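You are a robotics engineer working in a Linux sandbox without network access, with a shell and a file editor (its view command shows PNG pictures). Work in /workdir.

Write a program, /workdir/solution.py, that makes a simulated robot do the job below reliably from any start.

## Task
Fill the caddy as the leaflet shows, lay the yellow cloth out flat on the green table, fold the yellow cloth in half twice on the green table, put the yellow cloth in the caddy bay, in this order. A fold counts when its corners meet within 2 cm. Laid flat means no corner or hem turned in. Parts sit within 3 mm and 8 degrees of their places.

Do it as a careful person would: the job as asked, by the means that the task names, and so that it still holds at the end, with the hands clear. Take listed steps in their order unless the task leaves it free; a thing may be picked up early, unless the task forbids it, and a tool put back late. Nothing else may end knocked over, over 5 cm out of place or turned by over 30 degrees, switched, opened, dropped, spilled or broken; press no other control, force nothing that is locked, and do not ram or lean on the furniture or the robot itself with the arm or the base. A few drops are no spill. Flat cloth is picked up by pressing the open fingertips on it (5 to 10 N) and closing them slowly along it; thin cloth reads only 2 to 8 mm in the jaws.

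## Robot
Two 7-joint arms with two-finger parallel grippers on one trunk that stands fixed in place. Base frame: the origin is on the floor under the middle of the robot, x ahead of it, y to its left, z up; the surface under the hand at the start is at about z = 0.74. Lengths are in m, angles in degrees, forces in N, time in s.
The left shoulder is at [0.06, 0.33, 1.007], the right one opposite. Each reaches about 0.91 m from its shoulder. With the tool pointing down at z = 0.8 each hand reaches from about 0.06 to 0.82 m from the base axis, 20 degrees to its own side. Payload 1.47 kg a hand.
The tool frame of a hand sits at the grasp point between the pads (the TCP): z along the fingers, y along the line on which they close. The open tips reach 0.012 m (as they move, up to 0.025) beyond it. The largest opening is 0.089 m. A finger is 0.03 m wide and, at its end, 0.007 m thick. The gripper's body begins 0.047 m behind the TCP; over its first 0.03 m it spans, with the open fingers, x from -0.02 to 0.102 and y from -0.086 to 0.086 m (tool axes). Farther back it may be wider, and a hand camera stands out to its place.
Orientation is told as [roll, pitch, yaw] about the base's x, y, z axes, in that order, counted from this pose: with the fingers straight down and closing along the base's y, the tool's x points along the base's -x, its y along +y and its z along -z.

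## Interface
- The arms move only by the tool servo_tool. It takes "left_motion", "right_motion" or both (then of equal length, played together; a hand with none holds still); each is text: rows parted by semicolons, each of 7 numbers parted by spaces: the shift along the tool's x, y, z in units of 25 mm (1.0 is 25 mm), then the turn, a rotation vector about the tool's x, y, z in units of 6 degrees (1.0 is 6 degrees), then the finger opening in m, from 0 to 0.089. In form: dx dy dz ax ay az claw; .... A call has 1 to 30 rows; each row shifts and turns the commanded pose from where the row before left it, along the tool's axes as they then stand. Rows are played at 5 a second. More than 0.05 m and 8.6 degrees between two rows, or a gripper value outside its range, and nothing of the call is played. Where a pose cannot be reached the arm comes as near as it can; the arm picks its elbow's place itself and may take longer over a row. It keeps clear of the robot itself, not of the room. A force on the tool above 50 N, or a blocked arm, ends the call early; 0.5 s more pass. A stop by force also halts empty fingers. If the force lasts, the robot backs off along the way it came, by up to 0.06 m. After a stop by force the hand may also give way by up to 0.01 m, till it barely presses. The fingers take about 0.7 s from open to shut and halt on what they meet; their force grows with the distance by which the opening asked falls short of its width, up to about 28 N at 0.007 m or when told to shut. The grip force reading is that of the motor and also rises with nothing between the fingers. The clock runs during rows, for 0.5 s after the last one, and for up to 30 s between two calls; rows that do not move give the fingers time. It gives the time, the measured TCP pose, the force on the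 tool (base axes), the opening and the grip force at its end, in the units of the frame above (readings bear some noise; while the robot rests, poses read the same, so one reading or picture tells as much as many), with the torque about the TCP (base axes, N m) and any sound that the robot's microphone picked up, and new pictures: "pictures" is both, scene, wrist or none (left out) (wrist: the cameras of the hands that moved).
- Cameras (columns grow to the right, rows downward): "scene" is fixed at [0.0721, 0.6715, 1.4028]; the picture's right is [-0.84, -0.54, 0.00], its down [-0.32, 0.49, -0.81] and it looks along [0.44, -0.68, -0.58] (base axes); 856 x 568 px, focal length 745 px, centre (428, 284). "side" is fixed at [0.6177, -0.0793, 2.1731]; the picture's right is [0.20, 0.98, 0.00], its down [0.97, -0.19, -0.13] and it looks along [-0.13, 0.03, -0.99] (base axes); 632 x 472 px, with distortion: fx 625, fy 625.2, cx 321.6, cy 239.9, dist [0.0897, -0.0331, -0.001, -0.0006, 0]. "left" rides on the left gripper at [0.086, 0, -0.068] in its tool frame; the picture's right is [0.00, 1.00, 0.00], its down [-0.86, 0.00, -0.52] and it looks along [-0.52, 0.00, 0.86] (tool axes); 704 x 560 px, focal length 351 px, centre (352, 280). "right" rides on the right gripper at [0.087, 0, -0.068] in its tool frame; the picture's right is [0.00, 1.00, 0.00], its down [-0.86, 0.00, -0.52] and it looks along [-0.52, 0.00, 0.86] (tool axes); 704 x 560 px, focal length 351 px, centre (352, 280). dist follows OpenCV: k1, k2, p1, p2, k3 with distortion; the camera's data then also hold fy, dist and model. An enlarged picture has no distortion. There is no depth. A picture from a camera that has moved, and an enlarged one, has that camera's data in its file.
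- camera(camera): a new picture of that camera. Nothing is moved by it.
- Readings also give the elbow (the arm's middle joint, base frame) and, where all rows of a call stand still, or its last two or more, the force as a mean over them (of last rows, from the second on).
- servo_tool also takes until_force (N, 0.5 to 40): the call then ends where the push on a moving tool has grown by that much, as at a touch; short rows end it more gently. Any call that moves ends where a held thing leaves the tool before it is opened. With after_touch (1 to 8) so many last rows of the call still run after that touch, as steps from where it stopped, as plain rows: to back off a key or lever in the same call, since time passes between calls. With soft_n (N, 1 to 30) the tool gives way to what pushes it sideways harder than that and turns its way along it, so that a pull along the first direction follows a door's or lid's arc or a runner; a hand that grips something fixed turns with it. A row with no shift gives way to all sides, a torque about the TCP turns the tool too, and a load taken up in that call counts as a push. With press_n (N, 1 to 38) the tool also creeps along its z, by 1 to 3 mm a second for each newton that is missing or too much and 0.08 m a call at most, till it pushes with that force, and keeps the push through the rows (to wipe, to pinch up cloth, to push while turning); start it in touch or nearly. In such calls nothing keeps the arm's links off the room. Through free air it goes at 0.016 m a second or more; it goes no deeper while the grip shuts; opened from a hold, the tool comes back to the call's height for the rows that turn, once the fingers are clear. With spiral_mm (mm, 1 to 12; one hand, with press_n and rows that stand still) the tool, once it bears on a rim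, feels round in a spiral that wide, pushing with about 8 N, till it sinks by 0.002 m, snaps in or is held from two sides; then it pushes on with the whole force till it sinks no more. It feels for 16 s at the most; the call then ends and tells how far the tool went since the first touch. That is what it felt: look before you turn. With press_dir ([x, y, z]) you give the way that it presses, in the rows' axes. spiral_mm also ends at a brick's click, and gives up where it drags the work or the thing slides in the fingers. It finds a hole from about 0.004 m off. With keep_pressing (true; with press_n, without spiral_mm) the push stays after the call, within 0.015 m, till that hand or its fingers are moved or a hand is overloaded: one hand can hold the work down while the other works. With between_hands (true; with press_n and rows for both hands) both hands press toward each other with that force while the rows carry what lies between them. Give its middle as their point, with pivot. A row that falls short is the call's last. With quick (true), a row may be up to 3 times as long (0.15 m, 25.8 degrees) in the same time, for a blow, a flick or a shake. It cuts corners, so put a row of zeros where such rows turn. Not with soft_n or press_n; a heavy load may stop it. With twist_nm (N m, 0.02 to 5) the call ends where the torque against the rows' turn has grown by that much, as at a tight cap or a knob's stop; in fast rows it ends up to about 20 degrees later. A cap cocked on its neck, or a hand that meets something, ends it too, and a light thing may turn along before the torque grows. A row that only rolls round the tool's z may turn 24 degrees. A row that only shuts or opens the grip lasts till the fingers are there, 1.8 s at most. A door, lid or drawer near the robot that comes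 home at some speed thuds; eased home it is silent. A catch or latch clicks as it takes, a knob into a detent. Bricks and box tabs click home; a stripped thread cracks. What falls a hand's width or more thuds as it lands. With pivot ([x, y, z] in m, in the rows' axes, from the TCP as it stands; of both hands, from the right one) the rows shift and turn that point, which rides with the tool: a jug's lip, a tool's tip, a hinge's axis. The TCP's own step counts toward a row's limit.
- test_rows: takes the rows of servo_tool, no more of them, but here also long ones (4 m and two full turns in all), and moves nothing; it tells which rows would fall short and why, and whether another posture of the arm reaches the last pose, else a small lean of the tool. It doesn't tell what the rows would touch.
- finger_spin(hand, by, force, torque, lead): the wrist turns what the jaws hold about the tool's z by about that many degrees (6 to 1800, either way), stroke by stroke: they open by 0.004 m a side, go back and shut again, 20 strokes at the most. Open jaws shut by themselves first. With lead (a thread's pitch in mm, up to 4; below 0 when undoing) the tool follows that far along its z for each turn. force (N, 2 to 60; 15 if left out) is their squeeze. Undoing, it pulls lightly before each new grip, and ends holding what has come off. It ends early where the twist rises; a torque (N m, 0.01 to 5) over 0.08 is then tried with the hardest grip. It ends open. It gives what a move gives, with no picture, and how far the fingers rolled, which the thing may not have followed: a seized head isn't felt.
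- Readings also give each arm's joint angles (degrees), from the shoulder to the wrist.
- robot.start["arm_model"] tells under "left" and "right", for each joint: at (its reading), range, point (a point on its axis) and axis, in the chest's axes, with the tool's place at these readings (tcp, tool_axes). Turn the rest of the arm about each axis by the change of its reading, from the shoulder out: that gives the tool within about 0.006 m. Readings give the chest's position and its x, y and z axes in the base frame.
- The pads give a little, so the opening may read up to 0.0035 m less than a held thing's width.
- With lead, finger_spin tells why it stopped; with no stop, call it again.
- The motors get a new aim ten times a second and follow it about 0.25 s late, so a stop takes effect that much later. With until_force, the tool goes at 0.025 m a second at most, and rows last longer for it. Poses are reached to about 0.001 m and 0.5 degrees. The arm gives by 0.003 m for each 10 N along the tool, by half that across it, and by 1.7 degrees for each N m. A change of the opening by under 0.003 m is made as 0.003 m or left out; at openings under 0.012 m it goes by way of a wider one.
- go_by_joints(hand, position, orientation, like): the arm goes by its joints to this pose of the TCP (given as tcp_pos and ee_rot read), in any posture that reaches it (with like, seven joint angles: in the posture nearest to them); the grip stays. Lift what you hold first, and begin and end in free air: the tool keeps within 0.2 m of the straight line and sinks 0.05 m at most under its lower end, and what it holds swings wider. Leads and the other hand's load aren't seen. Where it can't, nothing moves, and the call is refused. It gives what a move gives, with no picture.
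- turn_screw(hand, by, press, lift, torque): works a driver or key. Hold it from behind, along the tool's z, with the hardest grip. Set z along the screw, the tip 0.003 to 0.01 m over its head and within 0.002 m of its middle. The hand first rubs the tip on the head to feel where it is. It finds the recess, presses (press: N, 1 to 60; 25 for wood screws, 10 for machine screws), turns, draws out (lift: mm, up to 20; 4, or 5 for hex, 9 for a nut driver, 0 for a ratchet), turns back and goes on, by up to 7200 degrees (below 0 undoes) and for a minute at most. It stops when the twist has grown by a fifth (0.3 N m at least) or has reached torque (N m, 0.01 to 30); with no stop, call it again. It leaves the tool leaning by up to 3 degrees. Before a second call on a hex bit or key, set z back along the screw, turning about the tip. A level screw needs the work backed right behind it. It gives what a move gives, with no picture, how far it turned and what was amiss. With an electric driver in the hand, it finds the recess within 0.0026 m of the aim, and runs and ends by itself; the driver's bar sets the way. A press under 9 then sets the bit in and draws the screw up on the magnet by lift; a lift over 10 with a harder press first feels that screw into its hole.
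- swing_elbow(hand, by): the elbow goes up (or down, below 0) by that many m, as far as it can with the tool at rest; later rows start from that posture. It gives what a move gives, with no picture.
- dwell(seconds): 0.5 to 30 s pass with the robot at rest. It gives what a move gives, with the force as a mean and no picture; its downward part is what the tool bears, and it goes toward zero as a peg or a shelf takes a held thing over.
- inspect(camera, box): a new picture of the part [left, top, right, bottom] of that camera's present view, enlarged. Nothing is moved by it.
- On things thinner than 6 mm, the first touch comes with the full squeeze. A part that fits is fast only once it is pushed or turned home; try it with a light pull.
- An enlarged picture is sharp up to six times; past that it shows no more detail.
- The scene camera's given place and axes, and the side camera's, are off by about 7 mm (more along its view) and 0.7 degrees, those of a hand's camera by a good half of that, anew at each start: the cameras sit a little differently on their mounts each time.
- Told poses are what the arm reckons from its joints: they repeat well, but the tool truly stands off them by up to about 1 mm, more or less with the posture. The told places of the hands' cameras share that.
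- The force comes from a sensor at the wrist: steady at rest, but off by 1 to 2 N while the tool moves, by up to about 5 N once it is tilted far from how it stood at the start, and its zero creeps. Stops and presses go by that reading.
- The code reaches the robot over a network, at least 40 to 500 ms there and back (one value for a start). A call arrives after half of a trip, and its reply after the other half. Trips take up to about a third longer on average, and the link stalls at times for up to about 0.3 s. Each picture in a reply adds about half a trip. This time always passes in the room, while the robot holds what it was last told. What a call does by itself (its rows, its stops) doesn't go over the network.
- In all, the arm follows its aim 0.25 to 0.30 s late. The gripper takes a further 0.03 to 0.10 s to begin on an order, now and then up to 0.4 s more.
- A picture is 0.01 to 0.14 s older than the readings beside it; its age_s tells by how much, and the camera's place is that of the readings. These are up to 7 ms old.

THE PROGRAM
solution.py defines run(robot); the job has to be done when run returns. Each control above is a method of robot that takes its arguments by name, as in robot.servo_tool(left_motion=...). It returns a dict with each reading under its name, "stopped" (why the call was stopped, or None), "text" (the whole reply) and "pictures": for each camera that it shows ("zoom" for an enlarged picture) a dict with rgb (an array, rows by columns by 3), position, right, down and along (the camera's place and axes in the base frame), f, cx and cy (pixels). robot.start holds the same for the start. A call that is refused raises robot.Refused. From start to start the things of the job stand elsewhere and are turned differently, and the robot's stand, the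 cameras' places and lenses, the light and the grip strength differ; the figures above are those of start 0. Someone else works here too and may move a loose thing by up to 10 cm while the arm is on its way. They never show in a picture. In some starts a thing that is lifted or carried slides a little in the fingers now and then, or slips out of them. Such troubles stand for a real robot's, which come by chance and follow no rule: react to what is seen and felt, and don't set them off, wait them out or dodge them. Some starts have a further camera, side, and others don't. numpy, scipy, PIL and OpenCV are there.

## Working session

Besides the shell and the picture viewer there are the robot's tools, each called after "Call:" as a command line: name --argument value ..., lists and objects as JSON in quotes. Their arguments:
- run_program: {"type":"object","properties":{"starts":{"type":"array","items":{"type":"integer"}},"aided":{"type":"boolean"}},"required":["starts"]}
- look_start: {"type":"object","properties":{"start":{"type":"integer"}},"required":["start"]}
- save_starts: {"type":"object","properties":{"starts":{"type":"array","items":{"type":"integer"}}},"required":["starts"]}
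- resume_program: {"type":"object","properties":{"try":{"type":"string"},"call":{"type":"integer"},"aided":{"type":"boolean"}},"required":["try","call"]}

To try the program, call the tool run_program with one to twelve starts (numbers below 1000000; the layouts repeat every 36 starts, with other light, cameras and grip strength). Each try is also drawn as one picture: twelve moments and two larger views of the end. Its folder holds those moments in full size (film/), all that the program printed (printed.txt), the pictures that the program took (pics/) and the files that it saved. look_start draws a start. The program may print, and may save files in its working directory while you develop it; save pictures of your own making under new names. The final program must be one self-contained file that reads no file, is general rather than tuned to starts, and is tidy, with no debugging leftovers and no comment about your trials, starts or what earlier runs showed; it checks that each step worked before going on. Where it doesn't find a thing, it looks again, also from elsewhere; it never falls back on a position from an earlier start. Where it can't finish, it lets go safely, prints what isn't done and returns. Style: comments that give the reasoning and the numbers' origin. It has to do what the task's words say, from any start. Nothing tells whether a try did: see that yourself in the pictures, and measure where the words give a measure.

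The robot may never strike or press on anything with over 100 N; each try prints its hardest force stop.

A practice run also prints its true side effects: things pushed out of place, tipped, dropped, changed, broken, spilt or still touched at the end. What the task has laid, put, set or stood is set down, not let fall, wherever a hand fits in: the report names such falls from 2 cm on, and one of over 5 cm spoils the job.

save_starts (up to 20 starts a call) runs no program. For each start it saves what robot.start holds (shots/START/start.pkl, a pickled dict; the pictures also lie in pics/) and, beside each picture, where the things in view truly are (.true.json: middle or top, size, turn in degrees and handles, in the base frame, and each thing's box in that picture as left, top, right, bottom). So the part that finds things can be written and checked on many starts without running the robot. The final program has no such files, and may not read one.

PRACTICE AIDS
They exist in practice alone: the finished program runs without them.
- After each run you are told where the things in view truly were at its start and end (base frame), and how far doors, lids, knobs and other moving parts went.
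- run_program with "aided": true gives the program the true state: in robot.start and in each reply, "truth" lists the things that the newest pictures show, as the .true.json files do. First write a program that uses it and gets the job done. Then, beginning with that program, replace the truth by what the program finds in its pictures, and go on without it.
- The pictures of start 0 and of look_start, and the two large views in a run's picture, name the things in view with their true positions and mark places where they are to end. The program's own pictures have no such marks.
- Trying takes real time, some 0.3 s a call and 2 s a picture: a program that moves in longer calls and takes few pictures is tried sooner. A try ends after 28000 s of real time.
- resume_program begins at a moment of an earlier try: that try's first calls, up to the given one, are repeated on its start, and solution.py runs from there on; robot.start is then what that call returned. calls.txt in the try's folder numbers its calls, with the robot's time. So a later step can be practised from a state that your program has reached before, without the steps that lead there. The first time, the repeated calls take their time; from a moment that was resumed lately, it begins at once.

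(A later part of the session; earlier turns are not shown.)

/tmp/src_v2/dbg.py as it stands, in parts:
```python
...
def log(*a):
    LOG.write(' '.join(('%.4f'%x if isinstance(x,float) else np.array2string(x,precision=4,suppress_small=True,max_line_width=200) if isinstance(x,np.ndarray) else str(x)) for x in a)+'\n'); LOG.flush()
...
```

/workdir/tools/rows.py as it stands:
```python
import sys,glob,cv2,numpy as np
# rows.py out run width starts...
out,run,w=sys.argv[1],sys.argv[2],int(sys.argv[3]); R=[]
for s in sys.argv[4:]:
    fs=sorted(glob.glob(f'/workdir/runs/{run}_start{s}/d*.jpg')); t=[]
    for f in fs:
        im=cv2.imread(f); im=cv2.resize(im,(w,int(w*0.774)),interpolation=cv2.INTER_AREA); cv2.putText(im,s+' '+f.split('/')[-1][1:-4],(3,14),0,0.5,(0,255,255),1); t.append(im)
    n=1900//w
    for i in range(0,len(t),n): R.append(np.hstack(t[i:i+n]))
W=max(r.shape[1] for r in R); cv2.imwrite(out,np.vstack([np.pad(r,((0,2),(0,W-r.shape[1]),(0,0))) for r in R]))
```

Call:
run_program --starts '[0,1,3,5,8,14,19,22,25,30,31,32]' --aided true

```text
start 0: the program ran to its end; ended at 207 s after 117 calls; force stops 0; side effects: none; picture: runs/028_start0/film.png
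truly, at the start (base frame, m): black cream jar middle [0.624, -0.269, 0.765], turned 148.0 degrees; brown cream jar middle [0.366, -0.242, 0.765], turned 126.0 degrees; red cream jar middle [0.53, -0.237, 0.765], turned -140.0 degrees; round dauber middle [0.543, -0.324, 0.775], turned -176.0 degrees; small cleaner bottle middle [0.306, -0.398, 0.796], turned -63.0 degrees; proofing spray can middle [0.452, -0.28, 0.801], turned -170.0 degrees; suede rubber pack middle [0.471, -0.421, 0.77], turned 37.0 degrees; lace pack middle [0.381, -0.323, 0.776], turned -64.0 degrees; yellow cloth middle [0.435, 0.275, 0.761], its own corners [[0.502, 0.338, 0.75], [0.496, 0.23, 0.741], [0.489, 0.199, 0.741], [0.344, 0.357, 0.741]], 23% lying open; green table top [0.62, 0.08, 0.74], turned -90.0 degrees; caddy bay top [0.422, -0.06, 0.746], turned -90.0 degrees; wooden caddy middle [0.48, -0.06, 0.758], turned -90.0 degrees
truly, at the end (base frame, m): black cream jar middle [0.624, -0.269, 0.765], turned 148.0 degrees; brown cream jar middle [0.366, -0.242, 0.765], turned 126.0 degrees; red cream jar middle [0.53, -0.237, 0.765], turned -140.0 degrees; round dauber middle [0.543, -0.324, 0.775], turned -176.0 degrees; small cleaner bottle middle [0.306, -0.398, 0.796], turned -63.0 degrees; proofing spray can middle [0.452, -0.28, 0.801], turned -170.0 degrees; suede rubber pack middle [0.471, -0.421, 0.77], turned 37.0 degrees; lace pack middle [0.381, -0.323, 0.776], turned -64.0 degrees; yellow cloth middle [0.425, -0.052, 0.75], its own corners [[0.492, 0.026, 0.754], [0.491, 0.023, 0.749], [0.493, 0.015, 0.761], [0.492, 0.017, 0.758]], 26% lying open; green table top [0.62, 0.08, 0.74], turned -90.0 degrees; caddy bay top [0.422, -0.06, 0.746], turned -90.0 degrees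; wooden caddy middle [0.48, -0.06, 0.758], turned -90.0 degrees; leaflet middle [0.82, -0.129, 0.873], turned -96.0 degrees
23 53 99 F1 [7. 9.] [7. 4.] F2 [15.] [10.] BAY [15.] [8.]

start 1: the program ran to its end; ended at 422 s after 225 calls; force stops 0; side effects: none; picture: runs/028_start1/film.png
truly, at the start (base frame, m): black cream jar middle [0.573, -0.269, 0.765], turned -172.0 degrees; brown cream jar middle [0.263, -0.174, 0.765], turned 69.0 degrees; red cream jar middle [0.678, -0.154, 0.765], turned 44.0 degrees; round dauber middle [0.604, -0.112, 0.775], turned 142.0 degrees; small cleaner bottle middle [0.417, -0.19, 0.796], turned -79.0 degrees; proofing spray can middle [0.48, -0.108, 0.801], turned 58.0 degrees; suede rubber pack middle [0.312, -0.285, 0.77], turned -115.0 degrees; lace pack middle [0.336, -0.128, 0.776], turned -49.0 degrees; yellow cloth middle [0.51, 0.366, 0.76], its own corners [[0.557, 0.44, 0.741], [0.567, 0.345, 0.741], [0.588, 0.327, 0.741], [0.411, 0.407, 0.741]], 21% lying open; green table top [0.57, 0.23, 0.74], turned -90.0 degrees; caddy bay top [0.373, 0.09, 0.746], turned -90.0 degrees; wooden caddy middle [0.43, 0.09, 0.758], turned -90.0 degrees; leaflet middle [0.763, 0.126, 0.873], turned -92.0 degrees
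truly, at the end (base frame, m): black cream jar middle [0.573, -0.269, 0.765], turned -172.0 degrees; brown cream jar middle [0.263, -0.174, 0.765], turned 69.0 degrees; red cream jar middle [0.678, -0.154, 0.765], turned 44.0 degrees; round dauber middle [0.604, -0.112, 0.775], turned 142.0 degrees; small cleaner bottle middle [0.417, -0.19, 0.796], turned -79.0 degrees; proofing spray can middle [0.48, -0.108, 0.801], turned 58.0 degrees; suede rubber pack middle [0.312, -0.285, 0.77], turned -115.0 degrees; lace pack middle [0.336, -0.128, 0.776], turned -49.0 degrees; yellow cloth middle [0.452, 0.412, 0.743], its own corners [[0.284, 0.527, 0.751], [0.567, 0.579, 0.75], [0.587, 0.31, 0.766], [0.347, 0.255, 0.752]], 93% lying open; green table top [0.57, 0.23, 0.74], turned -90.0 degrees; caddy bay top [0.373, 0.09, 0.746], turned -90.0 degrees; leaflet middle [0.763, 0.126, 0.873], turned -92.0 degrees; wooden caddy middle [0.43, 0.09, 0.758], turned -90.0 degrees
21 36 92 80 82 97 98 93 95 TROUBLE it did not come to lie flat

start 3: the program ran to its end; ended at 439 s after 217 calls; force stops 0; side effects: none; picture: runs/028_start3/film.png
truly, at the start (base frame, m): black cream jar middle [0.785, -0.209, 0.765], turned 72.0 degrees; brown cream jar middle [0.391, -0.19, 0.765], turned -124.0 degrees; red cream jar middle [0.455, -0.28, 0.765], turned 36.0 degrees; round dauber middle [0.661, -0.313, 0.775], turned -100.0 degrees; small cleaner bottle middle [0.661, -0.138, 0.796], turned -85.0 degrees; proofing spray can middle [0.466, -0.183, 0.801], turned 43.0 degrees; suede rubber pack middle [0.584, -0.277, 0.77], turned -149.0 degrees; lace pack middle [0.601, -0.185, 0.776], turned 95.0 degrees; yellow cloth middle [0.6, 0.43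, 0.759], its own corners [[0.675, 0.483, 0.744], [0.644, 0.382, 0.742], [0.642, 0.367, 0.742], [0.534, 0.533, 0.741]], 22% lying open; green table top [0.67, 0.18, 0.74], turned -90.0 degrees; caddy bay top [0.473, 0.04, 0.746], turned -90.0 degrees; wooden caddy middle [0.53, 0.04, 0.758], turned -90.0 degrees
truly, at the end (base frame, m): black cream jar middle [0.785, -0.209, 0.765], turned 72.0 degrees; brown cream jar middle [0.391, -0.19, 0.765], turned -124.0 degrees; red cream jar middle [0.455, -0.28, 0.765], turned 36.0 degrees; round dauber middle [0.661, -0.313, 0.775], turned -100.0 degrees; small cleaner bottle middle [0.661, -0.138, 0.796], turned -85.0 degrees; proofing spray can middle [0.466, -0.183, 0.801], turned 43.0 degrees; suede rubber pack middle [0.584, -0.277, 0.77], turned -149.0 degrees; lace pack middle [0.601, -0.185, 0.776], turned 95.0 degrees; yellow cloth middle [0.53, 0.394, 0.742], its own corners [[0.397, 0.232, 0.743], [0.371, 0.522, 0.746], [0.66, 0.55, 0.75], [0.677, 0.269, 0.753]], 98% lying open; green table top [0.67, 0.18, 0.74], turned -90.0 degrees; caddy bay top [0.472, 0.039, 0.746], turned -90.0 degrees; leaflet middle [0.838, 0.078, 0.873], turned -92.0 degrees; wooden caddy middle [0.53, 0.04, 0.758], turned -90.0 degrees
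22 37 33 35 77 72 70 81 93 TROUBLE it did not come to lie flat

start 5: the program ran to its end; ended at 279 s after 145 calls; force stops 0; side effects: none; picture: runs/028_start5/film.png
truly, at the start (base frame, m): black cream jar middle [0.695, -0.332, 0.765], turned 79.0 degrees; brown cream jar middle [0.456, -0.431, 0.765], turned -20.0 degrees; red cream jar middle [0.603, -0.27, 0.765], turned 91.0 degrees; round dauber middle [0.542, -0.231, 0.775], turned -157.0 degrees; small cleaner bottle middle [0.643, -0.436, 0.796], turned 141.0 degrees; proofing spray can middle [0.514, -0.35, 0.801], turned 164.0 degrees; suede rubber pack middle [0.742, -0.225, 0.77], turned -158.0 degrees; lace pack middle [0.552, -0.413, 0.776], turned 95.0 degrees; yellow cloth middle [0.675, 0.236, 0.763], its own corners [[0.73, 0.307, 0.746], [0.732, 0.189, 0.741], [0.727, 0.159, 0.741], [0.584, 0.315, 0.749]], 22% lying open; green table top [0.72, 0.08, 0.74], turned -90.0 degrees; caddy bay top [0.522, -0.06, 0.746], turned -90.0 degrees; wooden caddy middle [0.58, -0.06, 0.758], turned -90.0 degrees
truly, at the end (base frame, m): black cream jar middle [0.695, -0.332, 0.765], turned 79.0 degrees; brown cream jar middle [0.456, -0.431, 0.765], turned -20.0 degrees; red cream jar middle [0.603, -0.27, 0.765], turned 91.0 degrees; round dauber middle [0.542, -0.231, 0.775], turned -157.0 degrees; small cleaner bottle middle [0.643, -0.436, 0.796], turned 141.0 degrees; proofing spray can middle [0.514, -0.35, 0.801], turned 164.0 degrees; suede rubber pack middle [0.742, -0.225, 0.77], turned -158.0 degrees; lace pack middle [0.552, -0.413, 0.776], turned 95.0 degrees; yellow cloth middle [0.503, -0.034, 0.754], its own corners [[0.533, 0.052, 0.781], [0.552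, 0.055, 0.774], [0.554, 0.055, 0.771], [0.6, -0.088, 0.748]], 29% lying open; green table top [0.72, 0.08, 0.74], turned -90.0 degrees; caddy bay top [0.522, -0.06, 0.746], turned -90.0 degrees; wooden caddy middle [0.58, -0.06, 0.758], turned -90.0 degrees; leaflet middle [0.909, -0.071, 0.873], turned -86.0 degrees
22 51 57 98 F1 [7. 9.] [4. 4.] F2 [181.] [180.] BAY [159.] [155.]

start 8: the program ran to its end; ended at 439 s after 219 calls; force stops 0; side effects: none; picture: runs/028_start8/film.png
truly, at the start (base frame, m): black cream jar middle [0.507, -0.466, 0.765], turned -96.0 degrees; brown cream jar middle [0.629, -0.282, 0.765], turned 105.0 degrees; red cream jar middle [0.484, -0.369, 0.765], turned 172.0 degrees; round dauber middle [0.414, -0.407, 0.775], turned -100.0 degrees; small cleaner bottle middle [0.674, -0.501, 0.796], turned 134.0 degrees; proofing spray can middle [0.733, -0.423, 0.801], turned -83.0 degrees; suede rubber pack middle [0.422, -0.34, 0.77], turned -175.0 degrees; lace pack middle [0.673, -0.42, 0.776], turned 57.0 degrees; yellow cloth middle [0.581, 0.231, 0.762], its own corners [[0.641, 0.308, 0.745], [0.622, 0.219, 0.741], [0.644, 0.213, 0.746], [0.448, 0.263, 0.748]], 21% lying open; green table top [0.67, 0.03, 0.74], turned -90.0 degrees; caddy bay top [0.472, -0.11, 0.746], turned -90.0 degrees; wooden caddy middle [0.53, -0.11, 0.758], turned -90.0 degrees
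truly, at the end (base frame, m): black cream jar middle [0.507, -0.466, 0.765], turned -96.0 degrees; brown cream jar middle [0.629, -0.282, 0.765], turned 105.0 degrees; red cream jar middle [0.484, -0.369, 0.765], turned 172.0 degrees; round dauber middle [0.414, -0.407, 0.775], turned -100.0 degrees; small cleaner bottle middle [0.674, -0.501, 0.796], turned 134.0 degrees; proofing spray can middle [0.733, -0.423, 0.801], turned -83.0 degrees; suede rubber pack middle [0.422, -0.34, 0.77], turned -175.0 degrees; lace pack middle [0.673, -0.42, 0.776], turned 57.0 degrees; yellow cloth middle [0.566, 0.178, 0.743], its own corners [[0.645, 0.071, 0.743], [0.465, 0.018, 0.757], [0.406, 0.302, 0.742], [0.679, 0.303, 0.742]], 85% lying open; green table top [0.67, 0.03, 0.74], turned -90.0 degrees; caddy bay top [0.472, -0.11, 0.746], turned -90.0 degrees; wooden caddy middle [0.53, -0.11, 0.758], turned -90.0 degrees; leaflet middle [0.885, -0.14, 0.873], turned -91.0 degrees
21 68 92 98 98 79 63 43 59 TROUBLE it did not come to lie flat

start 14: the program ran to its end; ended at 375 s after 206 calls; force stops 0; side effects: none; picture: runs/028_start14/film.png
truly, at the start (base frame, m): black cream jar middle [0.661, -0.271, 0.765], turned -38.0 degrees; brown cream jar middle [0.631, -0.355, 0.765], turned -106.0 degrees; red cream jar middle [0.378, -0.352, 0.765], turned 23.0 degrees; round dauber middle [0.471, -0.246, 0.775], turned -168.0 degrees; small cleaner bottle middle [0.373, -0.243, 0.796], turned -170.0 degrees; proofing spray can middle [0.726, -0.138, 0.801], turned -99.0 degrees; suede rubber pack middle [0.566, -0.211, 0.77], turned 170.0 degrees; lace pack middle [0.468, -0.309, 0.776], turned -11.0 degrees; yellow cloth middle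 [0.538, 0.337, 0.759], its own corners [[0.616, 0.367, 0.744], [0.564, 0.304, 0.741], [0.577, 0.262, 0.744], [0.477, 0.453, 0.741]], 21% lying open; green table top [0.67, 0.13, 0.74], turned -90.0 degrees; caddy bay top [0.472, -0.01, 0.746], turned -90.0 degrees; wooden caddy middle [0.53, -0.01, 0.758], turned -90.0 degrees
truly, at the end (base frame, m): black cream jar middle [0.661, -0.271, 0.765], turned -38.0 degrees; brown cream jar middle [0.631, -0.355, 0.765], turned -106.0 degrees; red cream jar middle [0.378, -0.352, 0.765], turned 23.0 degrees; round dauber middle [0.471, -0.246, 0.775], turned -168.0 degrees; small cleaner bottle middle [0.373, -0.243, 0.796], turned -170.0 degrees; proofing spray can middle [0.726, -0.138, 0.801], turned -99.0 degrees; suede rubber pack middle [0.566, -0.211, 0.77], turned 170.0 degrees; lace pack middle [0.468, -0.309, 0.776], turned -11.0 degrees; yellow cloth middle [0.547, 0.292, 0.743], its own corners [[0.408, 0.446, 0.741], [0.641, 0.4, 0.742], [0.669, 0.139, 0.756], [0.408, 0.161, 0.762]], 91% lying open; green table top [0.67, 0.13, 0.74], turned -90.0 degrees; caddy bay top [0.472, -0.01, 0.746], turned -90.0 degrees; wooden caddy middle [0.53, -0.01, 0.758], turned -90.0 degrees; leaflet middle [0.87, -0.028, 0.873], turned -90.0 degrees
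21 37 48 ! the cloth is not in the  26 33 37 ! the cloth is not in the  35 39 83 TROUBLE it did not come to lie flat

start 19: the program ran to its end; ended at 369 s after 192 calls; force stops 0; side effects: none; picture: runs/028_start19/film.png
truly, at the start (base frame, m): black cream jar middle [0.434, -0.427, 0.765], turned -67.0 degrees; brown cream jar middle [0.505, -0.299, 0.765], turned 126.0 degrees; red cream jar middle [0.61, -0.289, 0.765], turned 51.0 degrees; round dauber middle [0.373, -0.336, 0.775], turned 39.0 degrees; small cleaner bottle middle [0.631, -0.221, 0.796], turned 112.0 degrees; proofing spray can middle [0.38, -0.231, 0.801], turned 133.0 degrees; suede rubber pack middle [0.433, -0.362, 0.77], turned -151.0 degrees; lace pack middle [0.53, -0.413, 0.776], turned 1.0 degrees; yellow cloth middle [0.563, 0.249, 0.761], its own corners [[0.632, 0.315, 0.744], [0.625, 0.223, 0.744], [0.624, 0.195, 0.741], [0.433, 0.258, 0.741]], 22% lying open; green table top [0.67, 0.08, 0.74], turned -90.0 degrees; caddy bay top [0.472, -0.06, 0.746], turned -90.0 degrees; wooden caddy middle [0.53, -0.06, 0.758], turned -90.0 degrees
truly, at the end (base frame, m): black cream jar middle [0.434, -0.427, 0.765], turned -67.0 degrees; brown cream jar middle [0.505, -0.299, 0.765], turned 126.0 degrees; red cream jar middle [0.61, -0.289, 0.765], turned 51.0 degrees; round dauber middle [0.373, -0.336, 0.775], turned 39.0 degrees; small cleaner bottle middle [0.631, -0.221, 0.796], turned 112.0 degrees; proofing spray can middle [0.38, -0.231, 0.801], turned 133.0 degrees; suede rubber pack middle [0.433, -0.362, 0.77], turned -151.0 degrees; lace pack middle [0.53, -0.413, 0.776], turned 1.0 degrees; yellow cloth middle [0.475, -0.057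, 0.75], its own corners [[0.407, 0.0, 0.751], [0.405, 0.021, 0.763], [0.407, 0.031, 0.747], [0.412, -0.021, 0.769]], 27% lying open; green table top [0.67, 0.08, 0.74], turned -90.0 degrees; caddy bay top [0.472, -0.06, 0.746], turned -90.0 degrees; wooden caddy middle [0.53, -0.06, 0.758], turned -90.0 degrees; leaflet middle [0.854, -0.081, 0.873], turned -94.0 degrees
22 57 96 97 88 100 F1 [12. 14.] [1. 9.] F2 [91.] [91.] BAY [57.] [52.]

start 22: the program ran to its end; ended at 565 s after 272 calls; force stops 0; side effects: none; picture: runs/028_start22/film.png
truly, at the start (base frame, m): black cream jar middle [0.585, -0.49, 0.765], turned -153.0 degrees; brown cream jar middle [0.725, -0.497, 0.765], turned 105.0 degrees; red cream jar middle [0.623, -0.572, 0.765], turned -126.0 degrees; round dauber middle [0.512, -0.527, 0.775], turned -57.0 degrees; small cleaner bottle middle [0.662, -0.658, 0.796], turned -3.0 degrees; proofing spray can middle [0.822, -0.448, 0.801], turned -92.0 degrees; suede rubber pack middle [0.603, -0.695, 0.77], turned -98.0 degrees; lace pack middle [0.547, -0.618, 0.776], turned 26.0 degrees; yellow cloth middle [0.606, 0.038, 0.762], its own corners [[0.681, 0.099, 0.759], [0.646, -0.002, 0.741], [0.658, -0.017, 0.748], [0.503, 0.117, 0.741]], 21% lying open; green table top [0.77, -0.17, 0.74], turned -90.0 degrees; caddy bay top [0.572, -0.31, 0.746], turned -90.0 degrees; wooden caddy middle [0.63, -0.31, 0.758], turned -90.0 degrees
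truly, at the end (base frame, m): black cream jar middle [0.585, -0.49, 0.765], turned -153.0 degrees; brown cream jar middle [0.725, -0.497, 0.765], turned 105.0 degrees; red cream jar middle [0.623, -0.572, 0.765], turned -126.0 degrees; round dauber middle [0.512, -0.527, 0.775], turned -57.0 degrees; small cleaner bottle middle [0.662, -0.658, 0.796], turned -3.0 degrees; proofing spray can middle [0.822, -0.448, 0.801], turned -92.0 degrees; suede rubber pack middle [0.603, -0.695, 0.77], turned -98.0 degrees; lace pack middle [0.547, -0.618, 0.776], turned 26.0 degrees; yellow cloth middle [0.566, -0.309, 0.751], its own corners [[0.501, -0.233, 0.747], [0.498, -0.234, 0.752], [0.486, -0.251, 0.757], [0.49, -0.258, 0.761]], 27% lying open; green table top [0.77, -0.17, 0.74], turned -90.0 degrees; caddy bay top [0.572, -0.31, 0.746], turned -90.0 degrees; wooden caddy middle [0.63, -0.31, 0.758], turned -90.0 degrees; leaflet middle [0.972, -0.332, 0.873], turned -86.0 degrees
21 39 54 70 ! the cloth is not in the  44 90 95 94 98 F1 [4. 6.] [4. 4.] F2 [20.] [8.] BAY [31.] [27.]

start 25: the program ran to its end; ended at 303 s after 169 calls; force stops 0; side effects: none; picture: runs/028_start25/film.png
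truly, at the start (base frame, m): black cream jar middle [0.727, -0.51, 0.765], turned 16.0 degrees; brown cream jar middle [0.617, -0.406, 0.765], turned 116.0 degrees; red cream jar middle [0.607, -0.326, 0.765], turned -100.0 degrees; round dauber middle [0.414, -0.382, 0.775], turned 128.0 degrees; small cleaner bottle middle [0.488, -0.472, 0.796], turned 127.0 degrees; proofing spray can middle [0.556, -0.546, 0.801], turned 95.0 degrees; suede rubber pack middle [0.688, -0.432, 0.77], turned 101.0 degrees; lace pack middle [0.532, -0.37, 0.776], turned 120.0 degrees; yellow cloth middle [0.595, 0.113, 0.761], its own corners [[0.657, 0.166, 0.747], [0.644, 0.09, 0.741], [0.65, 0.064, 0.762], [0.488, 0.176, 0.741]], 21% lying open; green table top [0.72, -0.02, 0.74], turned -90.0 degrees; caddy bay top [0.522, -0.16, 0.746], turned -90.0 degrees; wooden caddy middle [0.58, -0.16, 0.758], turned -90.0 degrees
truly, at the end (base frame, m): black cream jar middle [0.727, -0.51, 0.765], turned 16.0 degrees; brown cream jar middle [0.617, -0.406, 0.765], turned 116.0 degrees; red cream jar middle [0.607, -0.326, 0.765], turned -100.0 degrees; round dauber middle [0.414, -0.382, 0.775], turned 128.0 degrees; small cleaner bottle middle [0.488, -0.472, 0.796], turned 127.0 degrees; proofing spray can middle [0.556, -0.546, 0.801], turned 95.0 degrees; suede rubber pack middle [0.688, -0.432, 0.77], turned 101.0 degrees; lace pack middle [0.532, -0.37, 0.776], turned 120.0 degrees; yellow cloth middle [0.517, -0.133, 0.752], its own corners [[0.583, -0.048, 0.747], [0.587, -0.21, 0.747], [0.579, -0.045, 0.751], [0.585, -0.048, 0.751]], 31% lying open; green table top [0.72, -0.02, 0.74], turned -90.0 degrees; caddy bay top [0.522, -0.16, 0.746], turned -90.0 degrees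; wooden caddy middle [0.58, -0.16, 0.758], turned -90.0 degrees; leaflet middle [0.875, -0.11, 0.873], turned -85.0 degrees
21 45 68 96 99 F1 [10. 14.] [6. 3.] F2 [168.] [168.] BAY [165.] [165.]

start 30: the program ran to its end; ended at 298 s after 166 calls; force stops 0; side effects: none; picture: runs/028_start30/film.png
truly, at the start (base frame, m): black cream jar middle [0.619, -0.278, 0.765], turned 103.0 degrees; brown cream jar middle [0.383, -0.298, 0.765], turned -164.0 degrees; red cream jar middle [0.596, -0.449, 0.765], turned -100.0 degrees; round dauber middle [0.447, -0.336, 0.775], turned 93.0 degrees; small cleaner bottle middle [0.551, -0.279, 0.796], turned -92.0 degrees; proofing spray can middle [0.677, -0.384, 0.801], turned 21.0 degrees; suede rubber pack middle [0.446, -0.399, 0.77], turned 57.0 degrees; lace pack middle [0.317, -0.302, 0.776], turned 125.0 degrees; yellow cloth middle [0.441, 0.274, 0.76], its own corners [[0.532, 0.306, 0.75], [0.468, 0.223, 0.741], [0.463, 0.206, 0.741], [0.358, 0.375, 0.741]], 22% lying open; green table top [0.62, 0.08, 0.74], turned -90.0 degrees; caddy bay top [0.422, -0.06, 0.746], turned -90.0 degrees; wooden caddy middle [0.48, -0.06, 0.758], turned -90.0 degrees; leaflet middle [0.801, -0.041, 0.873], turned -97.0 degrees
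truly, at the end (base frame, m): black cream jar middle [0.619, -0.278, 0.765], turned 103.0 degrees; brown cream jar middle [0.383, -0.298, 0.765], turned -164.0 degrees; red cream jar middle [0.596, -0.449, 0.765], turned -100.0 degrees; round dauber middle [0.447, -0.336, 0.775], turned 93.0 degrees; small cleaner bottle middle [0.551, -0.279, 0.796], turned -92.0 degrees; proofing spray can middle [0.677, -0.384, 0.801], turned 21.0 degrees; suede rubber pack middle [0.446, -0.399, 0.77], turned 57.0 degrees; lace pack middle [0.317, -0.302, 0.776], turned 125.0 degrees; yellow cloth middle [0.423, -0.054, 0.751], its own corners [[0.351, 0.013, 0.747], [0.38, 0.014, 0.747], [0.373, 0.003, 0.787], [0.363, 0.012, 0.753]], 26% lying open; green table top [0.62, 0.08, 0.74], turned -90.0 degrees; caddy bay top [0.422, -0.06, 0.746], turned -90.0 degrees; wooden caddy middle [0.48, -0.06, 0.758], turned -90.0 degrees; leaflet middle [0.801, -0.041, 0.873], turned -97.0 degrees
22 43 60 63 97 F1 [29. 35.] [29. 29.] F2 [48.] [32.] BAY [47.] [24.]

start 31: the program ran to its end; ended at 452 s after 224 calls; force stops 0; side effects: none; picture: runs/028_start31/film.png
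truly, at the start (base frame, m): black cream jar middle [0.489, -0.364, 0.765], turned 157.0 degrees; brown cream jar middle [0.685, -0.467, 0.765], turned 156.0 degrees; red cream jar middle [0.732, -0.383, 0.765], turned 140.0 degrees; round dauber middle [0.459, -0.245, 0.775], turned -96.0 degrees; small cleaner bottle middle [0.721, -0.265, 0.796], turned -28.0 degrees; proofing spray can middle [0.621, -0.278, 0.801], turned 85.0 degrees; suede rubber pack middle [0.476, -0.304, 0.77], turned 164.0 degrees; lace pack middle [0.911, -0.292, 0.776], turned 176.0 degrees; yellow cloth middle [0.697, 0.337, 0.76], its own corners [[0.737, 0.412, 0.742], [0.731, 0.325, 0.741], [0.757, 0.302, 0.745], [0.569, 0.365, 0.741]], 20% lying open; green table top [0.77, 0.08, 0.74], turned -90.0 degrees; caddy bay top [0.572, -0.06, 0.746], turned -90.0 degrees; wooden caddy middle [0.63, -0.06, 0.758], turned -90.0 degrees
truly, at the end (base frame, m): black cream jar middle [0.489, -0.364, 0.765], turned 157.0 degrees; brown cream jar middle [0.685, -0.467, 0.765], turned 156.0 degrees; red cream jar middle [0.732, -0.383, 0.765], turned 140.0 degrees; round dauber middle [0.459, -0.245, 0.775], turned -96.0 degrees; small cleaner bottle middle [0.721, -0.265, 0.796], turned -28.0 degrees; proofing spray can middle [0.621, -0.278, 0.801], turned 85.0 degrees; suede rubber pack middle [0.476, -0.304, 0.77], turned 164.0 degrees; lace pack middle [0.911, -0.292, 0.776], turned 176.0 degrees; yellow cloth middle [0.587, 0.256, 0.743], its own corners [[0.718, 0.122, 0.751], [0.682, 0.364, 0.745], [0.425, 0.39, 0.743], [0.473, 0.111, 0.749]], 93% lying open; green table top [0.77, 0.08, 0.74], turned -90.0 degrees; caddy bay top [0.572, -0.06, 0.746], turned -90.0 degrees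; wooden caddy middle [0.63, -0.06, 0.758], turned -90.0 degrees; leaflet middle [0.938, -0.015, 0.873], turned -98.0 degrees
20 44 53 82 85 75 88 100 97 TROUBLE it did not come to lie flat

start 32: the program ran to its end; ended at 241 s after 141 calls; force stops 0; side effects: none; picture: runs/028_start32/film.png
truly, at the start (base frame, m): black cream jar middle [0.839, -0.334, 0.765], turned 25.0 degrees; brown cream jar middle [0.637, -0.324, 0.765], turned -114.0 degrees; red cream jar middle [0.483, -0.365, 0.765], turned 21.0 degrees; round dauber middle [0.665, -0.235, 0.775], turned 143.0 degrees; small cleaner bottle middle [0.58, -0.211, 0.796], turned 49.0 degrees; proofing spray can middle [0.748, -0.24, 0.801], turned -146.0 degrees; suede rubber pack middle [0.672, -0.407, 0.77], turned -102.0 degrees; lace pack middle [0.5, -0.267, 0.776], turned -67.0 degrees; yellow cloth middle [0.625, 0.32, 0.759], its own corners [[0.703, 0.343, 0.759], [0.649, 0.287, 0.741], [0.668, 0.262, 0.741], [0.555, 0.417, 0.741]], 21% lying open; green table top [0.77, 0.13, 0.74], turned -90.0 degrees; caddy bay top [0.572, -0.01, 0.746], turned -90.0 degrees; wooden caddy middle [0.63, -0.01, 0.758], turned -90.0 degrees
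truly, at the end (base frame, m): black cream jar middle [0.839, -0.334, 0.765], turned 25.0 degrees; brown cream jar middle [0.637, -0.324, 0.765], turned -114.0 degrees; red cream jar middle [0.483, -0.365, 0.765], turned 21.0 degrees; round dauber middle [0.665, -0.235, 0.775], turned 143.0 degrees; small cleaner bottle middle [0.58, -0.211, 0.796], turned 49.0 degrees; proofing spray can middle [0.748, -0.24, 0.801], turned -146.0 degrees; suede rubber pack middle [0.672, -0.407, 0.77], turned -102.0 degrees; lace pack middle [0.5, -0.267, 0.776], turned -67.0 degrees; yellow cloth middle [0.574, 0.005, 0.75], its own corners [[0.634, 0.071, 0.752], [0.647, 0.089, 0.749], [0.646, 0.089, 0.747], [0.646, 0.039, 0.751]], 29% lying open; green table top [0.77, 0.13, 0.74], turned -90.0 degrees; caddy bay top [0.572, -0.01, 0.746], turned -90.0 degrees; wooden caddy middle [0.63, -0.01, 0.758], turned -90.0 degrees; leaflet middle [0.95, -0.04, 0.873], turned -91.0 degrees
21 49 64 98 F1 [ 5. 13.] [5. 8.] F2 [9.] [9.] BAY [50.] [50.]
```

```bash
cd /workdir; python3 tools/rows.py /tmp/a.jpg 028 210 1 3 8 14 31 22 19; for s in 1 8 31 19 22; do echo "== $s"; grep -h "GRIP\|LAID\|^STATE 0" runs/028_start$s/log.txt | sed 's/array//g; s/\[\[.*//; s/np.float64//g' | tr -d "'" | awk '/^STATE/{printf "\n%s %s %s|",$3,$5,$6;next} /LAID/{next} {$1=substr($1,1,1); gsub(/ight|eft|\[|\]|, /," "); printf "%s",$0}'; echo; done
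```

```text
== 1

0.2100 0.0643 False|G  (l  0.0065 23.0 0.04 0 0) 
0.3600 0.0305 False|G  (r  0.0025 27.5 0.04 0 0) (l  0.0028 4.1 0.036 1 2) 
0.9200 0.0320 False|G  (r  0.0028 7.7 0.036 1 36) (l  0.0025 28.0 0.036 1 9) 
0.8000 0.0159 False|G  (r  0.0012 28.0 0.04 0 36) (l  0.004 7.4 0.036 1 9) 
0.8200 0.0082 False|G  (r  0.0019 27.4 0.04 0 36) (l  0.0025 28.0 0.036 1 9) 
0.9700 0.0273 False|G  (r  0.0019 27.4 0.036 1 2) (l  0.0028 11.9 0.036 1 2) 
0.9800 0.0256 False|G  (r  0.0025 28.2 0.04 0 18) (l  0.0025 27.6 0.036 1 36) 
0.9300 0.0325 False|G  (r  0.0028 6.3 0.036 1 2) (l  0.0028 9.5 0.036 1 2) 
0.9500 0.0088 False|G  (r  0.0025 28.1 0.036 1 27) (l  0.0031 6.5 0.036 1 2) 
== 8

0.2100 0.0160 False|G  (l  0.002 4.6 0.04 0 0) 
0.6800 0.0415 False|G  (r  0.0027 4.7 0.04 0 0) (l  0.0032 27.9 0.036 1 2) 
0.9200 0.0203 False|G  (r  0.0027 5.5 0.036 1 2) (l  0.0027 10.9 0.036 1 2) 
0.9800 0.0145 False|G  (r  0.0027 3.7 0.036 1 18) (l  0.0024 28.1 0.036 1 2) 
0.9800 0.0150 False|G  (r  0.0027 5.6 0.036 1 18) (l  0.0024 27.5 0.036 1 2) 
0.7900 0.0177 False|G  (r  0.0024 27.6 0.036 1 18) (l  0.002 27.9 0.04 0 0) 
0.6300 0.0141 False|G  (l  0.0048 27.9 0.04 0 0) 
0.4300 0.0354 False|G  (r  0.0044 27.7 0.04 0 0) (l  0.0027 8.0 0.04 0 18) 
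0.5900 0.0168 False|G  (r  0.0027 5.6 0.04 0 9) (l  0.002 28.1 0.036 1 2) 
== 31

0.2000 0.0593 False|G  (l  0.0031 4.1 0.036 1 2) 
0.4400 0.0364 False|G  (r  0.0109 25.9 0.04 0 27) (l  0.0028 3.0 0.04 0 0) 
0.5300 0.0264 False|G  (r  0.0028 7.4 0.036 1 18) (l  0.0031 27.5 0.04 0 0) 
0.8200 0.0290 False|G  (r  0.0025 4.2 0.04 0 0) (l  0.0031 28.1 0.036 1 2) 
0.8500 0.0275 False|G  (r  0.004 7.5 0.04 0 36) (l  0.0 22.7 0.04 0 0) R  (l  0.0019 28.2) 
0.7500 0.0277 False|G  (r  0.0028 5.8 0.036 1 2) (l  0.0025 28.0 0.04 0 0) 
0.8800 0.0069 False|G  (r  0.0019 28.1 0.036 1 2) (l  0.0031 5.7 0.036 1 2) 
1.0000 0.0130 False|G  (r  0.0019 5.9 0.036 1 36) (l  0.0028 12.5 0.036 1 2) 
0.9700 0.0126 False|G  (r  0.0028 5.2 0.036 1 36) (l  0.0028 6.4 0.036 1 2) 
== 19

0.2200 0.1448 False|G  (l  0.0027 7.2 0.04 0 0) 
0.5700 0.0558 False|G  (r  0.0027 6.5 0.04 0 0) (l  0.0027 7.6 0.036 1 2) 
0.9600 0.0260 False|G  (r  0.0027 3.7 0.036 1 2) (l  0.0027 12.1 0.036 1 2) 
0.9700 0.0117 False|G  (r  0.0067 10.0 0.036 1 27) (l  0.0021 27.4 0.036 1 2) 
0.8800 0.0197 False|G  (r  0.0027 9.7 0.036 1 2) (l  0.0027 5.2 0.036 1 2) 
1.0000 0.0082 True|G  (r  0.0023 27.8 0.036 0 0) (l  0.0023 24.2 0.036 0 0) G  (l  0.0023 28.1 0.044 2 3) G  (l  0.0032 27.9 0.044 4 6) 
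== 22

0.2100 0.1022 False|G  (l  0.0031 6.7 0.04 0 0) 
0.3900 0.0522 False|G  (r  0.0036 25.3 0.04 0 0) (l  0.0028 9.9 0.04 0 0) 
0.5400 0.0202 False|G  (r  0.0028 9.3 0.036 1 2) (l  0.0039 5.8 0.04 0 0) 
0.7000 0.0189 False|G  (r  0.0028 24.9 0.04 0 0) (l  0.0028 4.7 0.036 1 2) 
0.4400 0.0466 False|G  (r  0.0028 4.0 0.036 1 2) (l  0.0036 2.4 0.04 0 9) 
0.9000 0.0392 False|G  (r  0.0028 3.8 0.036 1 2) (l  0.0036 8.7 0.04 0 0) 
0.9500 0.0119 False|G  (r  0.0028 5.0 0.036 1 2) (l  0.0028 5.9 0.036 1 2) 
0.9400 0.0031 False|G  (r  0.0028 2.9 0.036 1 2) (l  0.0028 5.3 0.036 1 2) 
0.9800 0.0065 True|G  (r  0.0028 7.9 0.036 0 0) (l  0.0025 18.0 0.036 0 0) G  (l  0.0039 24.6 0.044 2 3) G  (r  0.0031 24.6 0.044 4 6) 
```

View /tmp/a.jpg

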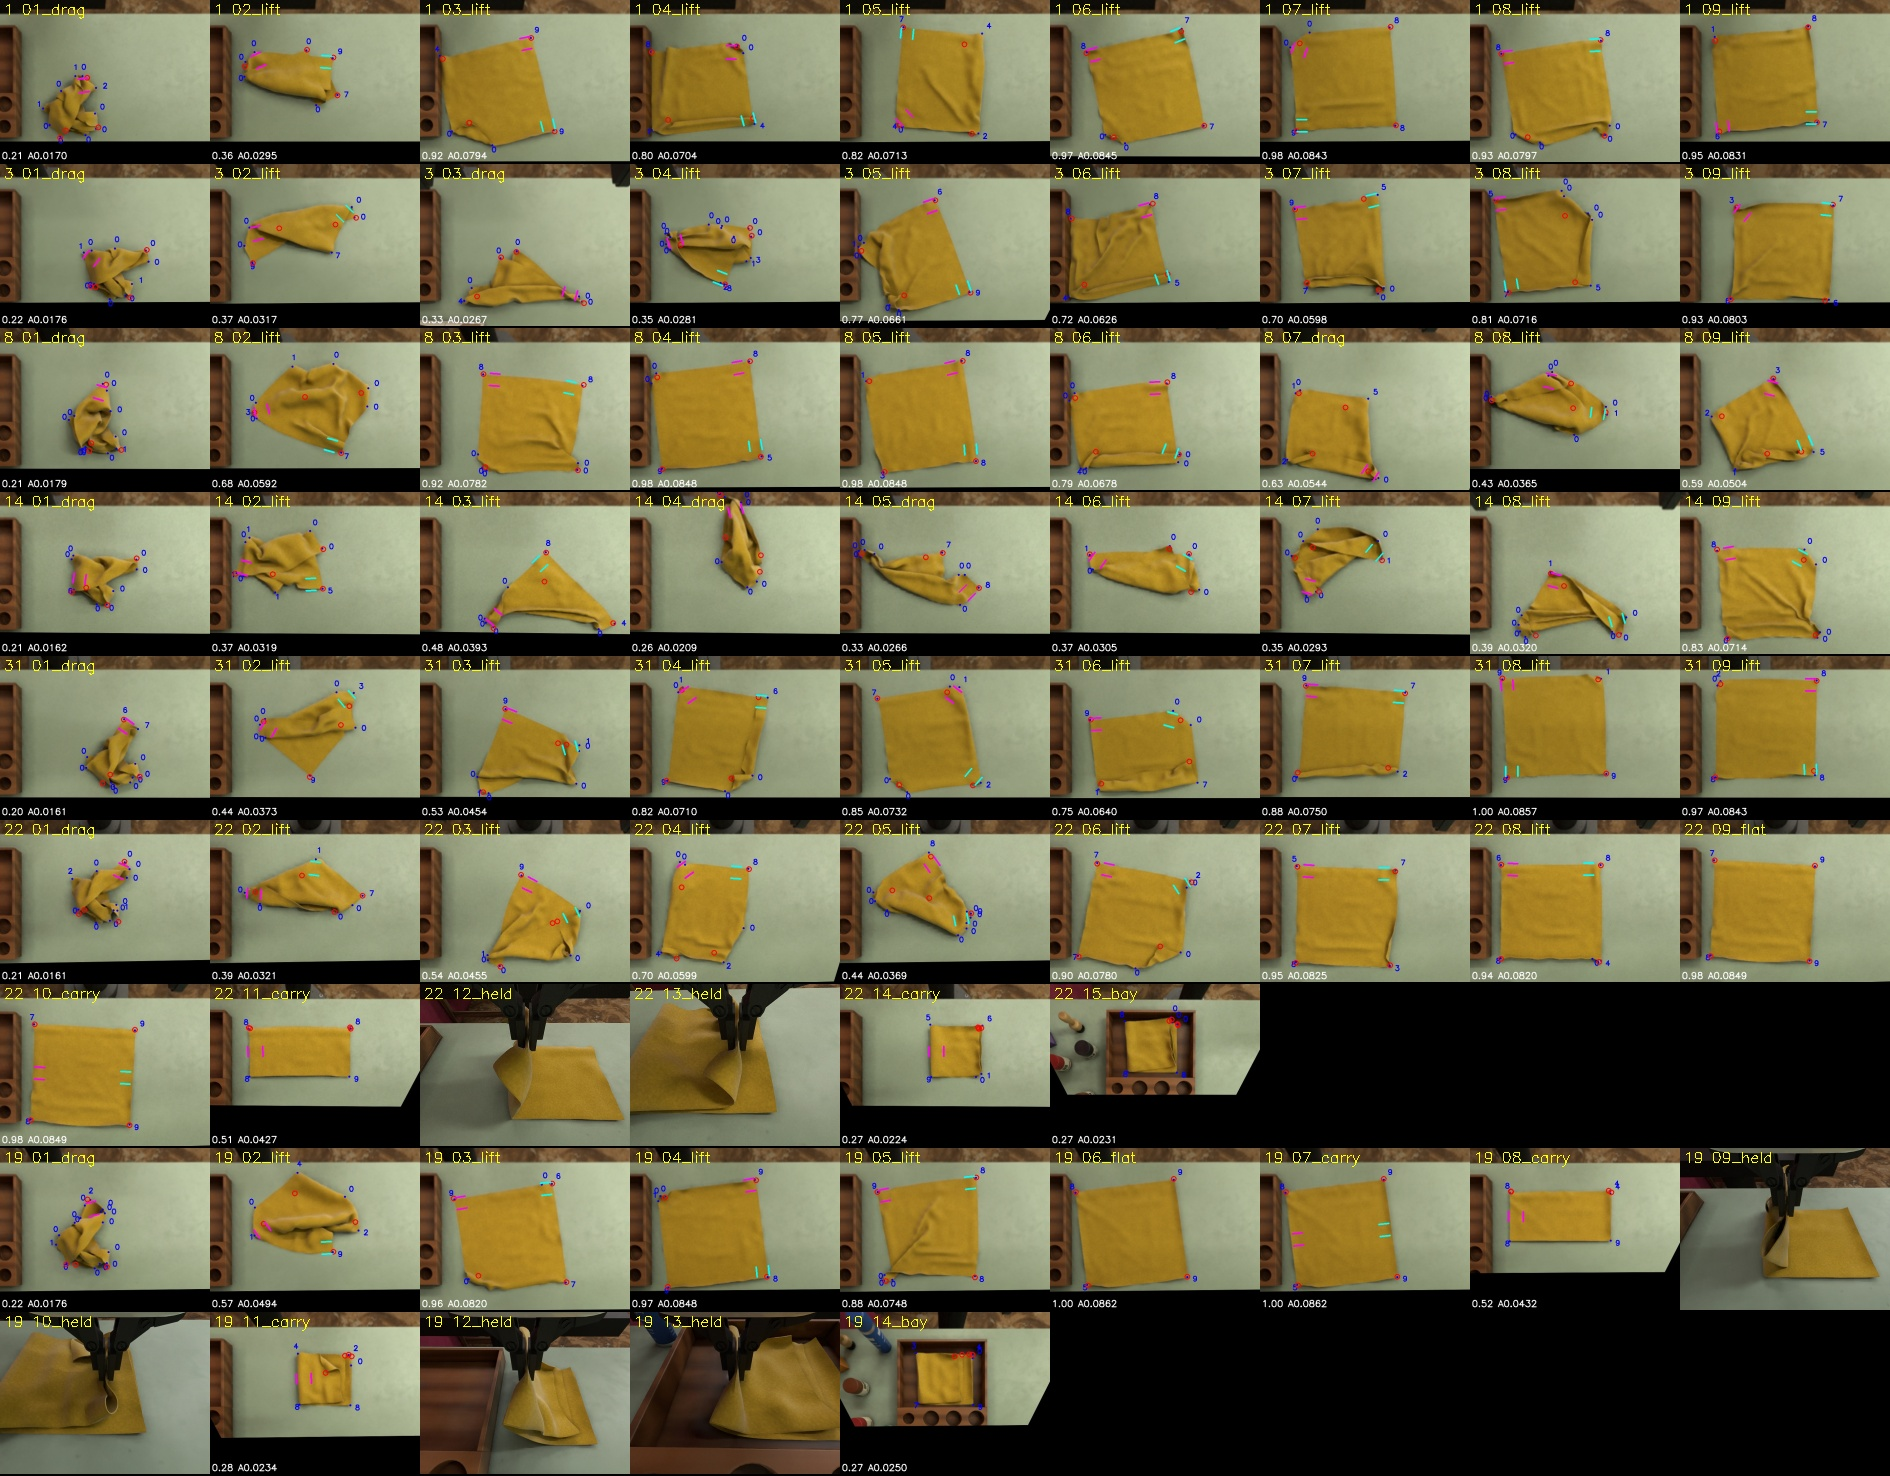

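```bash
cd /workdir && cat > tools/flaws.py <<'EOF'
import sys,glob,re,numpy as np,itertools
def fit(c):
    S=0.295*np.array([[0,0],[1,0],[1,1],[0,1]]); best=None
    for sq in (S,S[::-1]):
        for i,j in itertools.combinations(range(4),2):
            a=np.arctan2(*(c[j,:2]-c[i,:2])[::-1])-np.arctan2(*(sq[j]-sq[i])[::-1]); R=np.array([[np.cos(a),-np.sin(a)],[np.sin(a),np.cos(a)]])
            q=sq@R.T; q+=(c[i,:2]+c[j,:2]-q[i]-q[j])/2; d=np.linalg.norm(q-c[:,:2],axis=1); k=np.sqrt(d).sum()
            if best is None or k<best[0]: best=(k,d,q)
    return best[1:]
for r in sorted(glob.glob(f'/workdir/runs/{sys.argv[1]}_start*')):
    o=[]
    for n,l in enumerate(x for x in open(r+'/log.txt') if x.startswith('STATE 0')):
        f=l.split(); c=np.array(eval(l[l.index('[['):]))
        if float(f[2])<float(sys.argv[2]): continue
        d,q=fit(c); m=q.mean(0)
        o.append('%d:'%(n+1)+','.join('%s%s%d/%d'%('NF'[int(q[i,0]>m[0])],'RL'[int(q[i,1]>m[1])],d[i]*1000,c[i,2]*1000-741) for i in range(4) if d[i]>0.012 or c[i,2]>0.752)+('*' if f[5]=='True' else ''))
    print(r.split('start')[1],' '.join(o))
EOF
python3 tools/flaws.py 028 0.85
python3 - <<'EOF'
import cv2,glob,numpy as np
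R=[]
for s in (5,25,30,32):
    fs=sorted(glob.glob(f'/workdir/runs/028_start{s}/d*.jpg'))[-8:]; t=[]
    for f in fs:
        im=cv2.resize(cv2.imread(f),(236,183),interpolation=cv2.INTER_AREA); cv2.putText(im,str(s)+' '+f.split('/')[-1][1:-4],(3,14),0,0.5,(0,255,255),1); t.append(im)
    R.append(np.hstack(t))
cv2.imwrite('/tmp/a.jpg',np.vstack(R))
EOF
for s in 0 5 25 30 32; do echo $s $(grep -h "GRIP" runs/028_start$s/log.txt | tail -2); done
grep -h "press_n=7" runs/028_start{0,8,22}/log.txt | grep " n3 " | awk '{print $0}' | sed 's/.*\] \([lr]\) n3 p\[[^,]*,[^,]*, \([^]]*\)\] r\[\([^,]*\), \([^,]*\),.*F\[.*, \([^]]*\)\] w\([0-9.]*\).*/\1 \2 \3 \4 \5 \6/' | awk '($3*$3+$4*$4)<9 && $6<0.038' | sort | awk '{printf "%s %s F%s | ",$1,$2,$5}'
```

```text
0 3:*
1 3:FL4/13,NR26/0,FR107/16 6:NR3/12,NL7/16,FR38/25 7:NR42/0 8:FL29/0,FR58/0 9:FL2/13,FR2/20,NR30/12
14 
19 3:FR70/0 4:FL0/12,FR0/15,NR36/24 5:FR35/16,NR47/5 6:FL1/13,FR15/17*
22 6:FL108/13,FR16/15 7:FL14/19,NL8/14,FR8/14 8:FL9/12,FR16/15 9:FL11/14,FR11/14*
25 4:FL17/6,FR24/14 5:FR0/14*
3 9:FL16/0,NR23/12
30 5:FL10/14,NR9/18*
31 5:NR97/0,FR106/19 7:FR37/11,FL78/1 8:NL19/8 9:FL25/0,FR1/12,NR20/8
32 4:FR9/14*
5 4:*
8 3:FL43/0,FR40/9 4:FL0/16,FR0/14,NR31/0 5:FR22/14,NR24/10
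0 GRIP [('left', 0.0073, 14.9, 0.036, 2, 4)] GRIP [('left', 0.012, 28.1, 0.036, 4, 8)]
5 GRIP [('left', 0.0027, 7.8, 0.044, 2, 3)] GRIP [('left', 0.0024, 26.8, 0.044, 4, 6)]
25 GRIP [('left', 0.003, 4.0, 0.044, 2, 3)] GRIP [('left', 0.0023, 3.4, 0.044, 4, 6)]
30 GRIP [('left', 0.0064, 21.2, 0.036, 2, 4)] GRIP [('left', 0.0053, 19.3, 0.036, 4, 8)]
32 GRIP [('left', 0.0063, 21.8, 0.044, 2, 3)] GRIP [('left', 0.0101, 24.6, 0.044, 4, 6)]
l 0.7651 F8.5 | l 0.7651 F8.8 | l 0.7651 F8.8 | l 0.7652 F9.1 | l 0.7653 F9.2 | l 0.7654 F9.2 | l 0.7654 F8.1 | l 0.7655 F6.2 | l 0.7661 F6.9 | l 0.7662 F6.6 | l 0.7666 F7.1 | r 0.7646 F7.6 | r 0.7646 F8.4 | r 0.7648 F8.1 | r 0.7648 F7.9 | r 0.7651 F8.0 | r 0.7652 F8.0 | r 0.7655 F7.0 | r 0.7665 F6.3 | 
```

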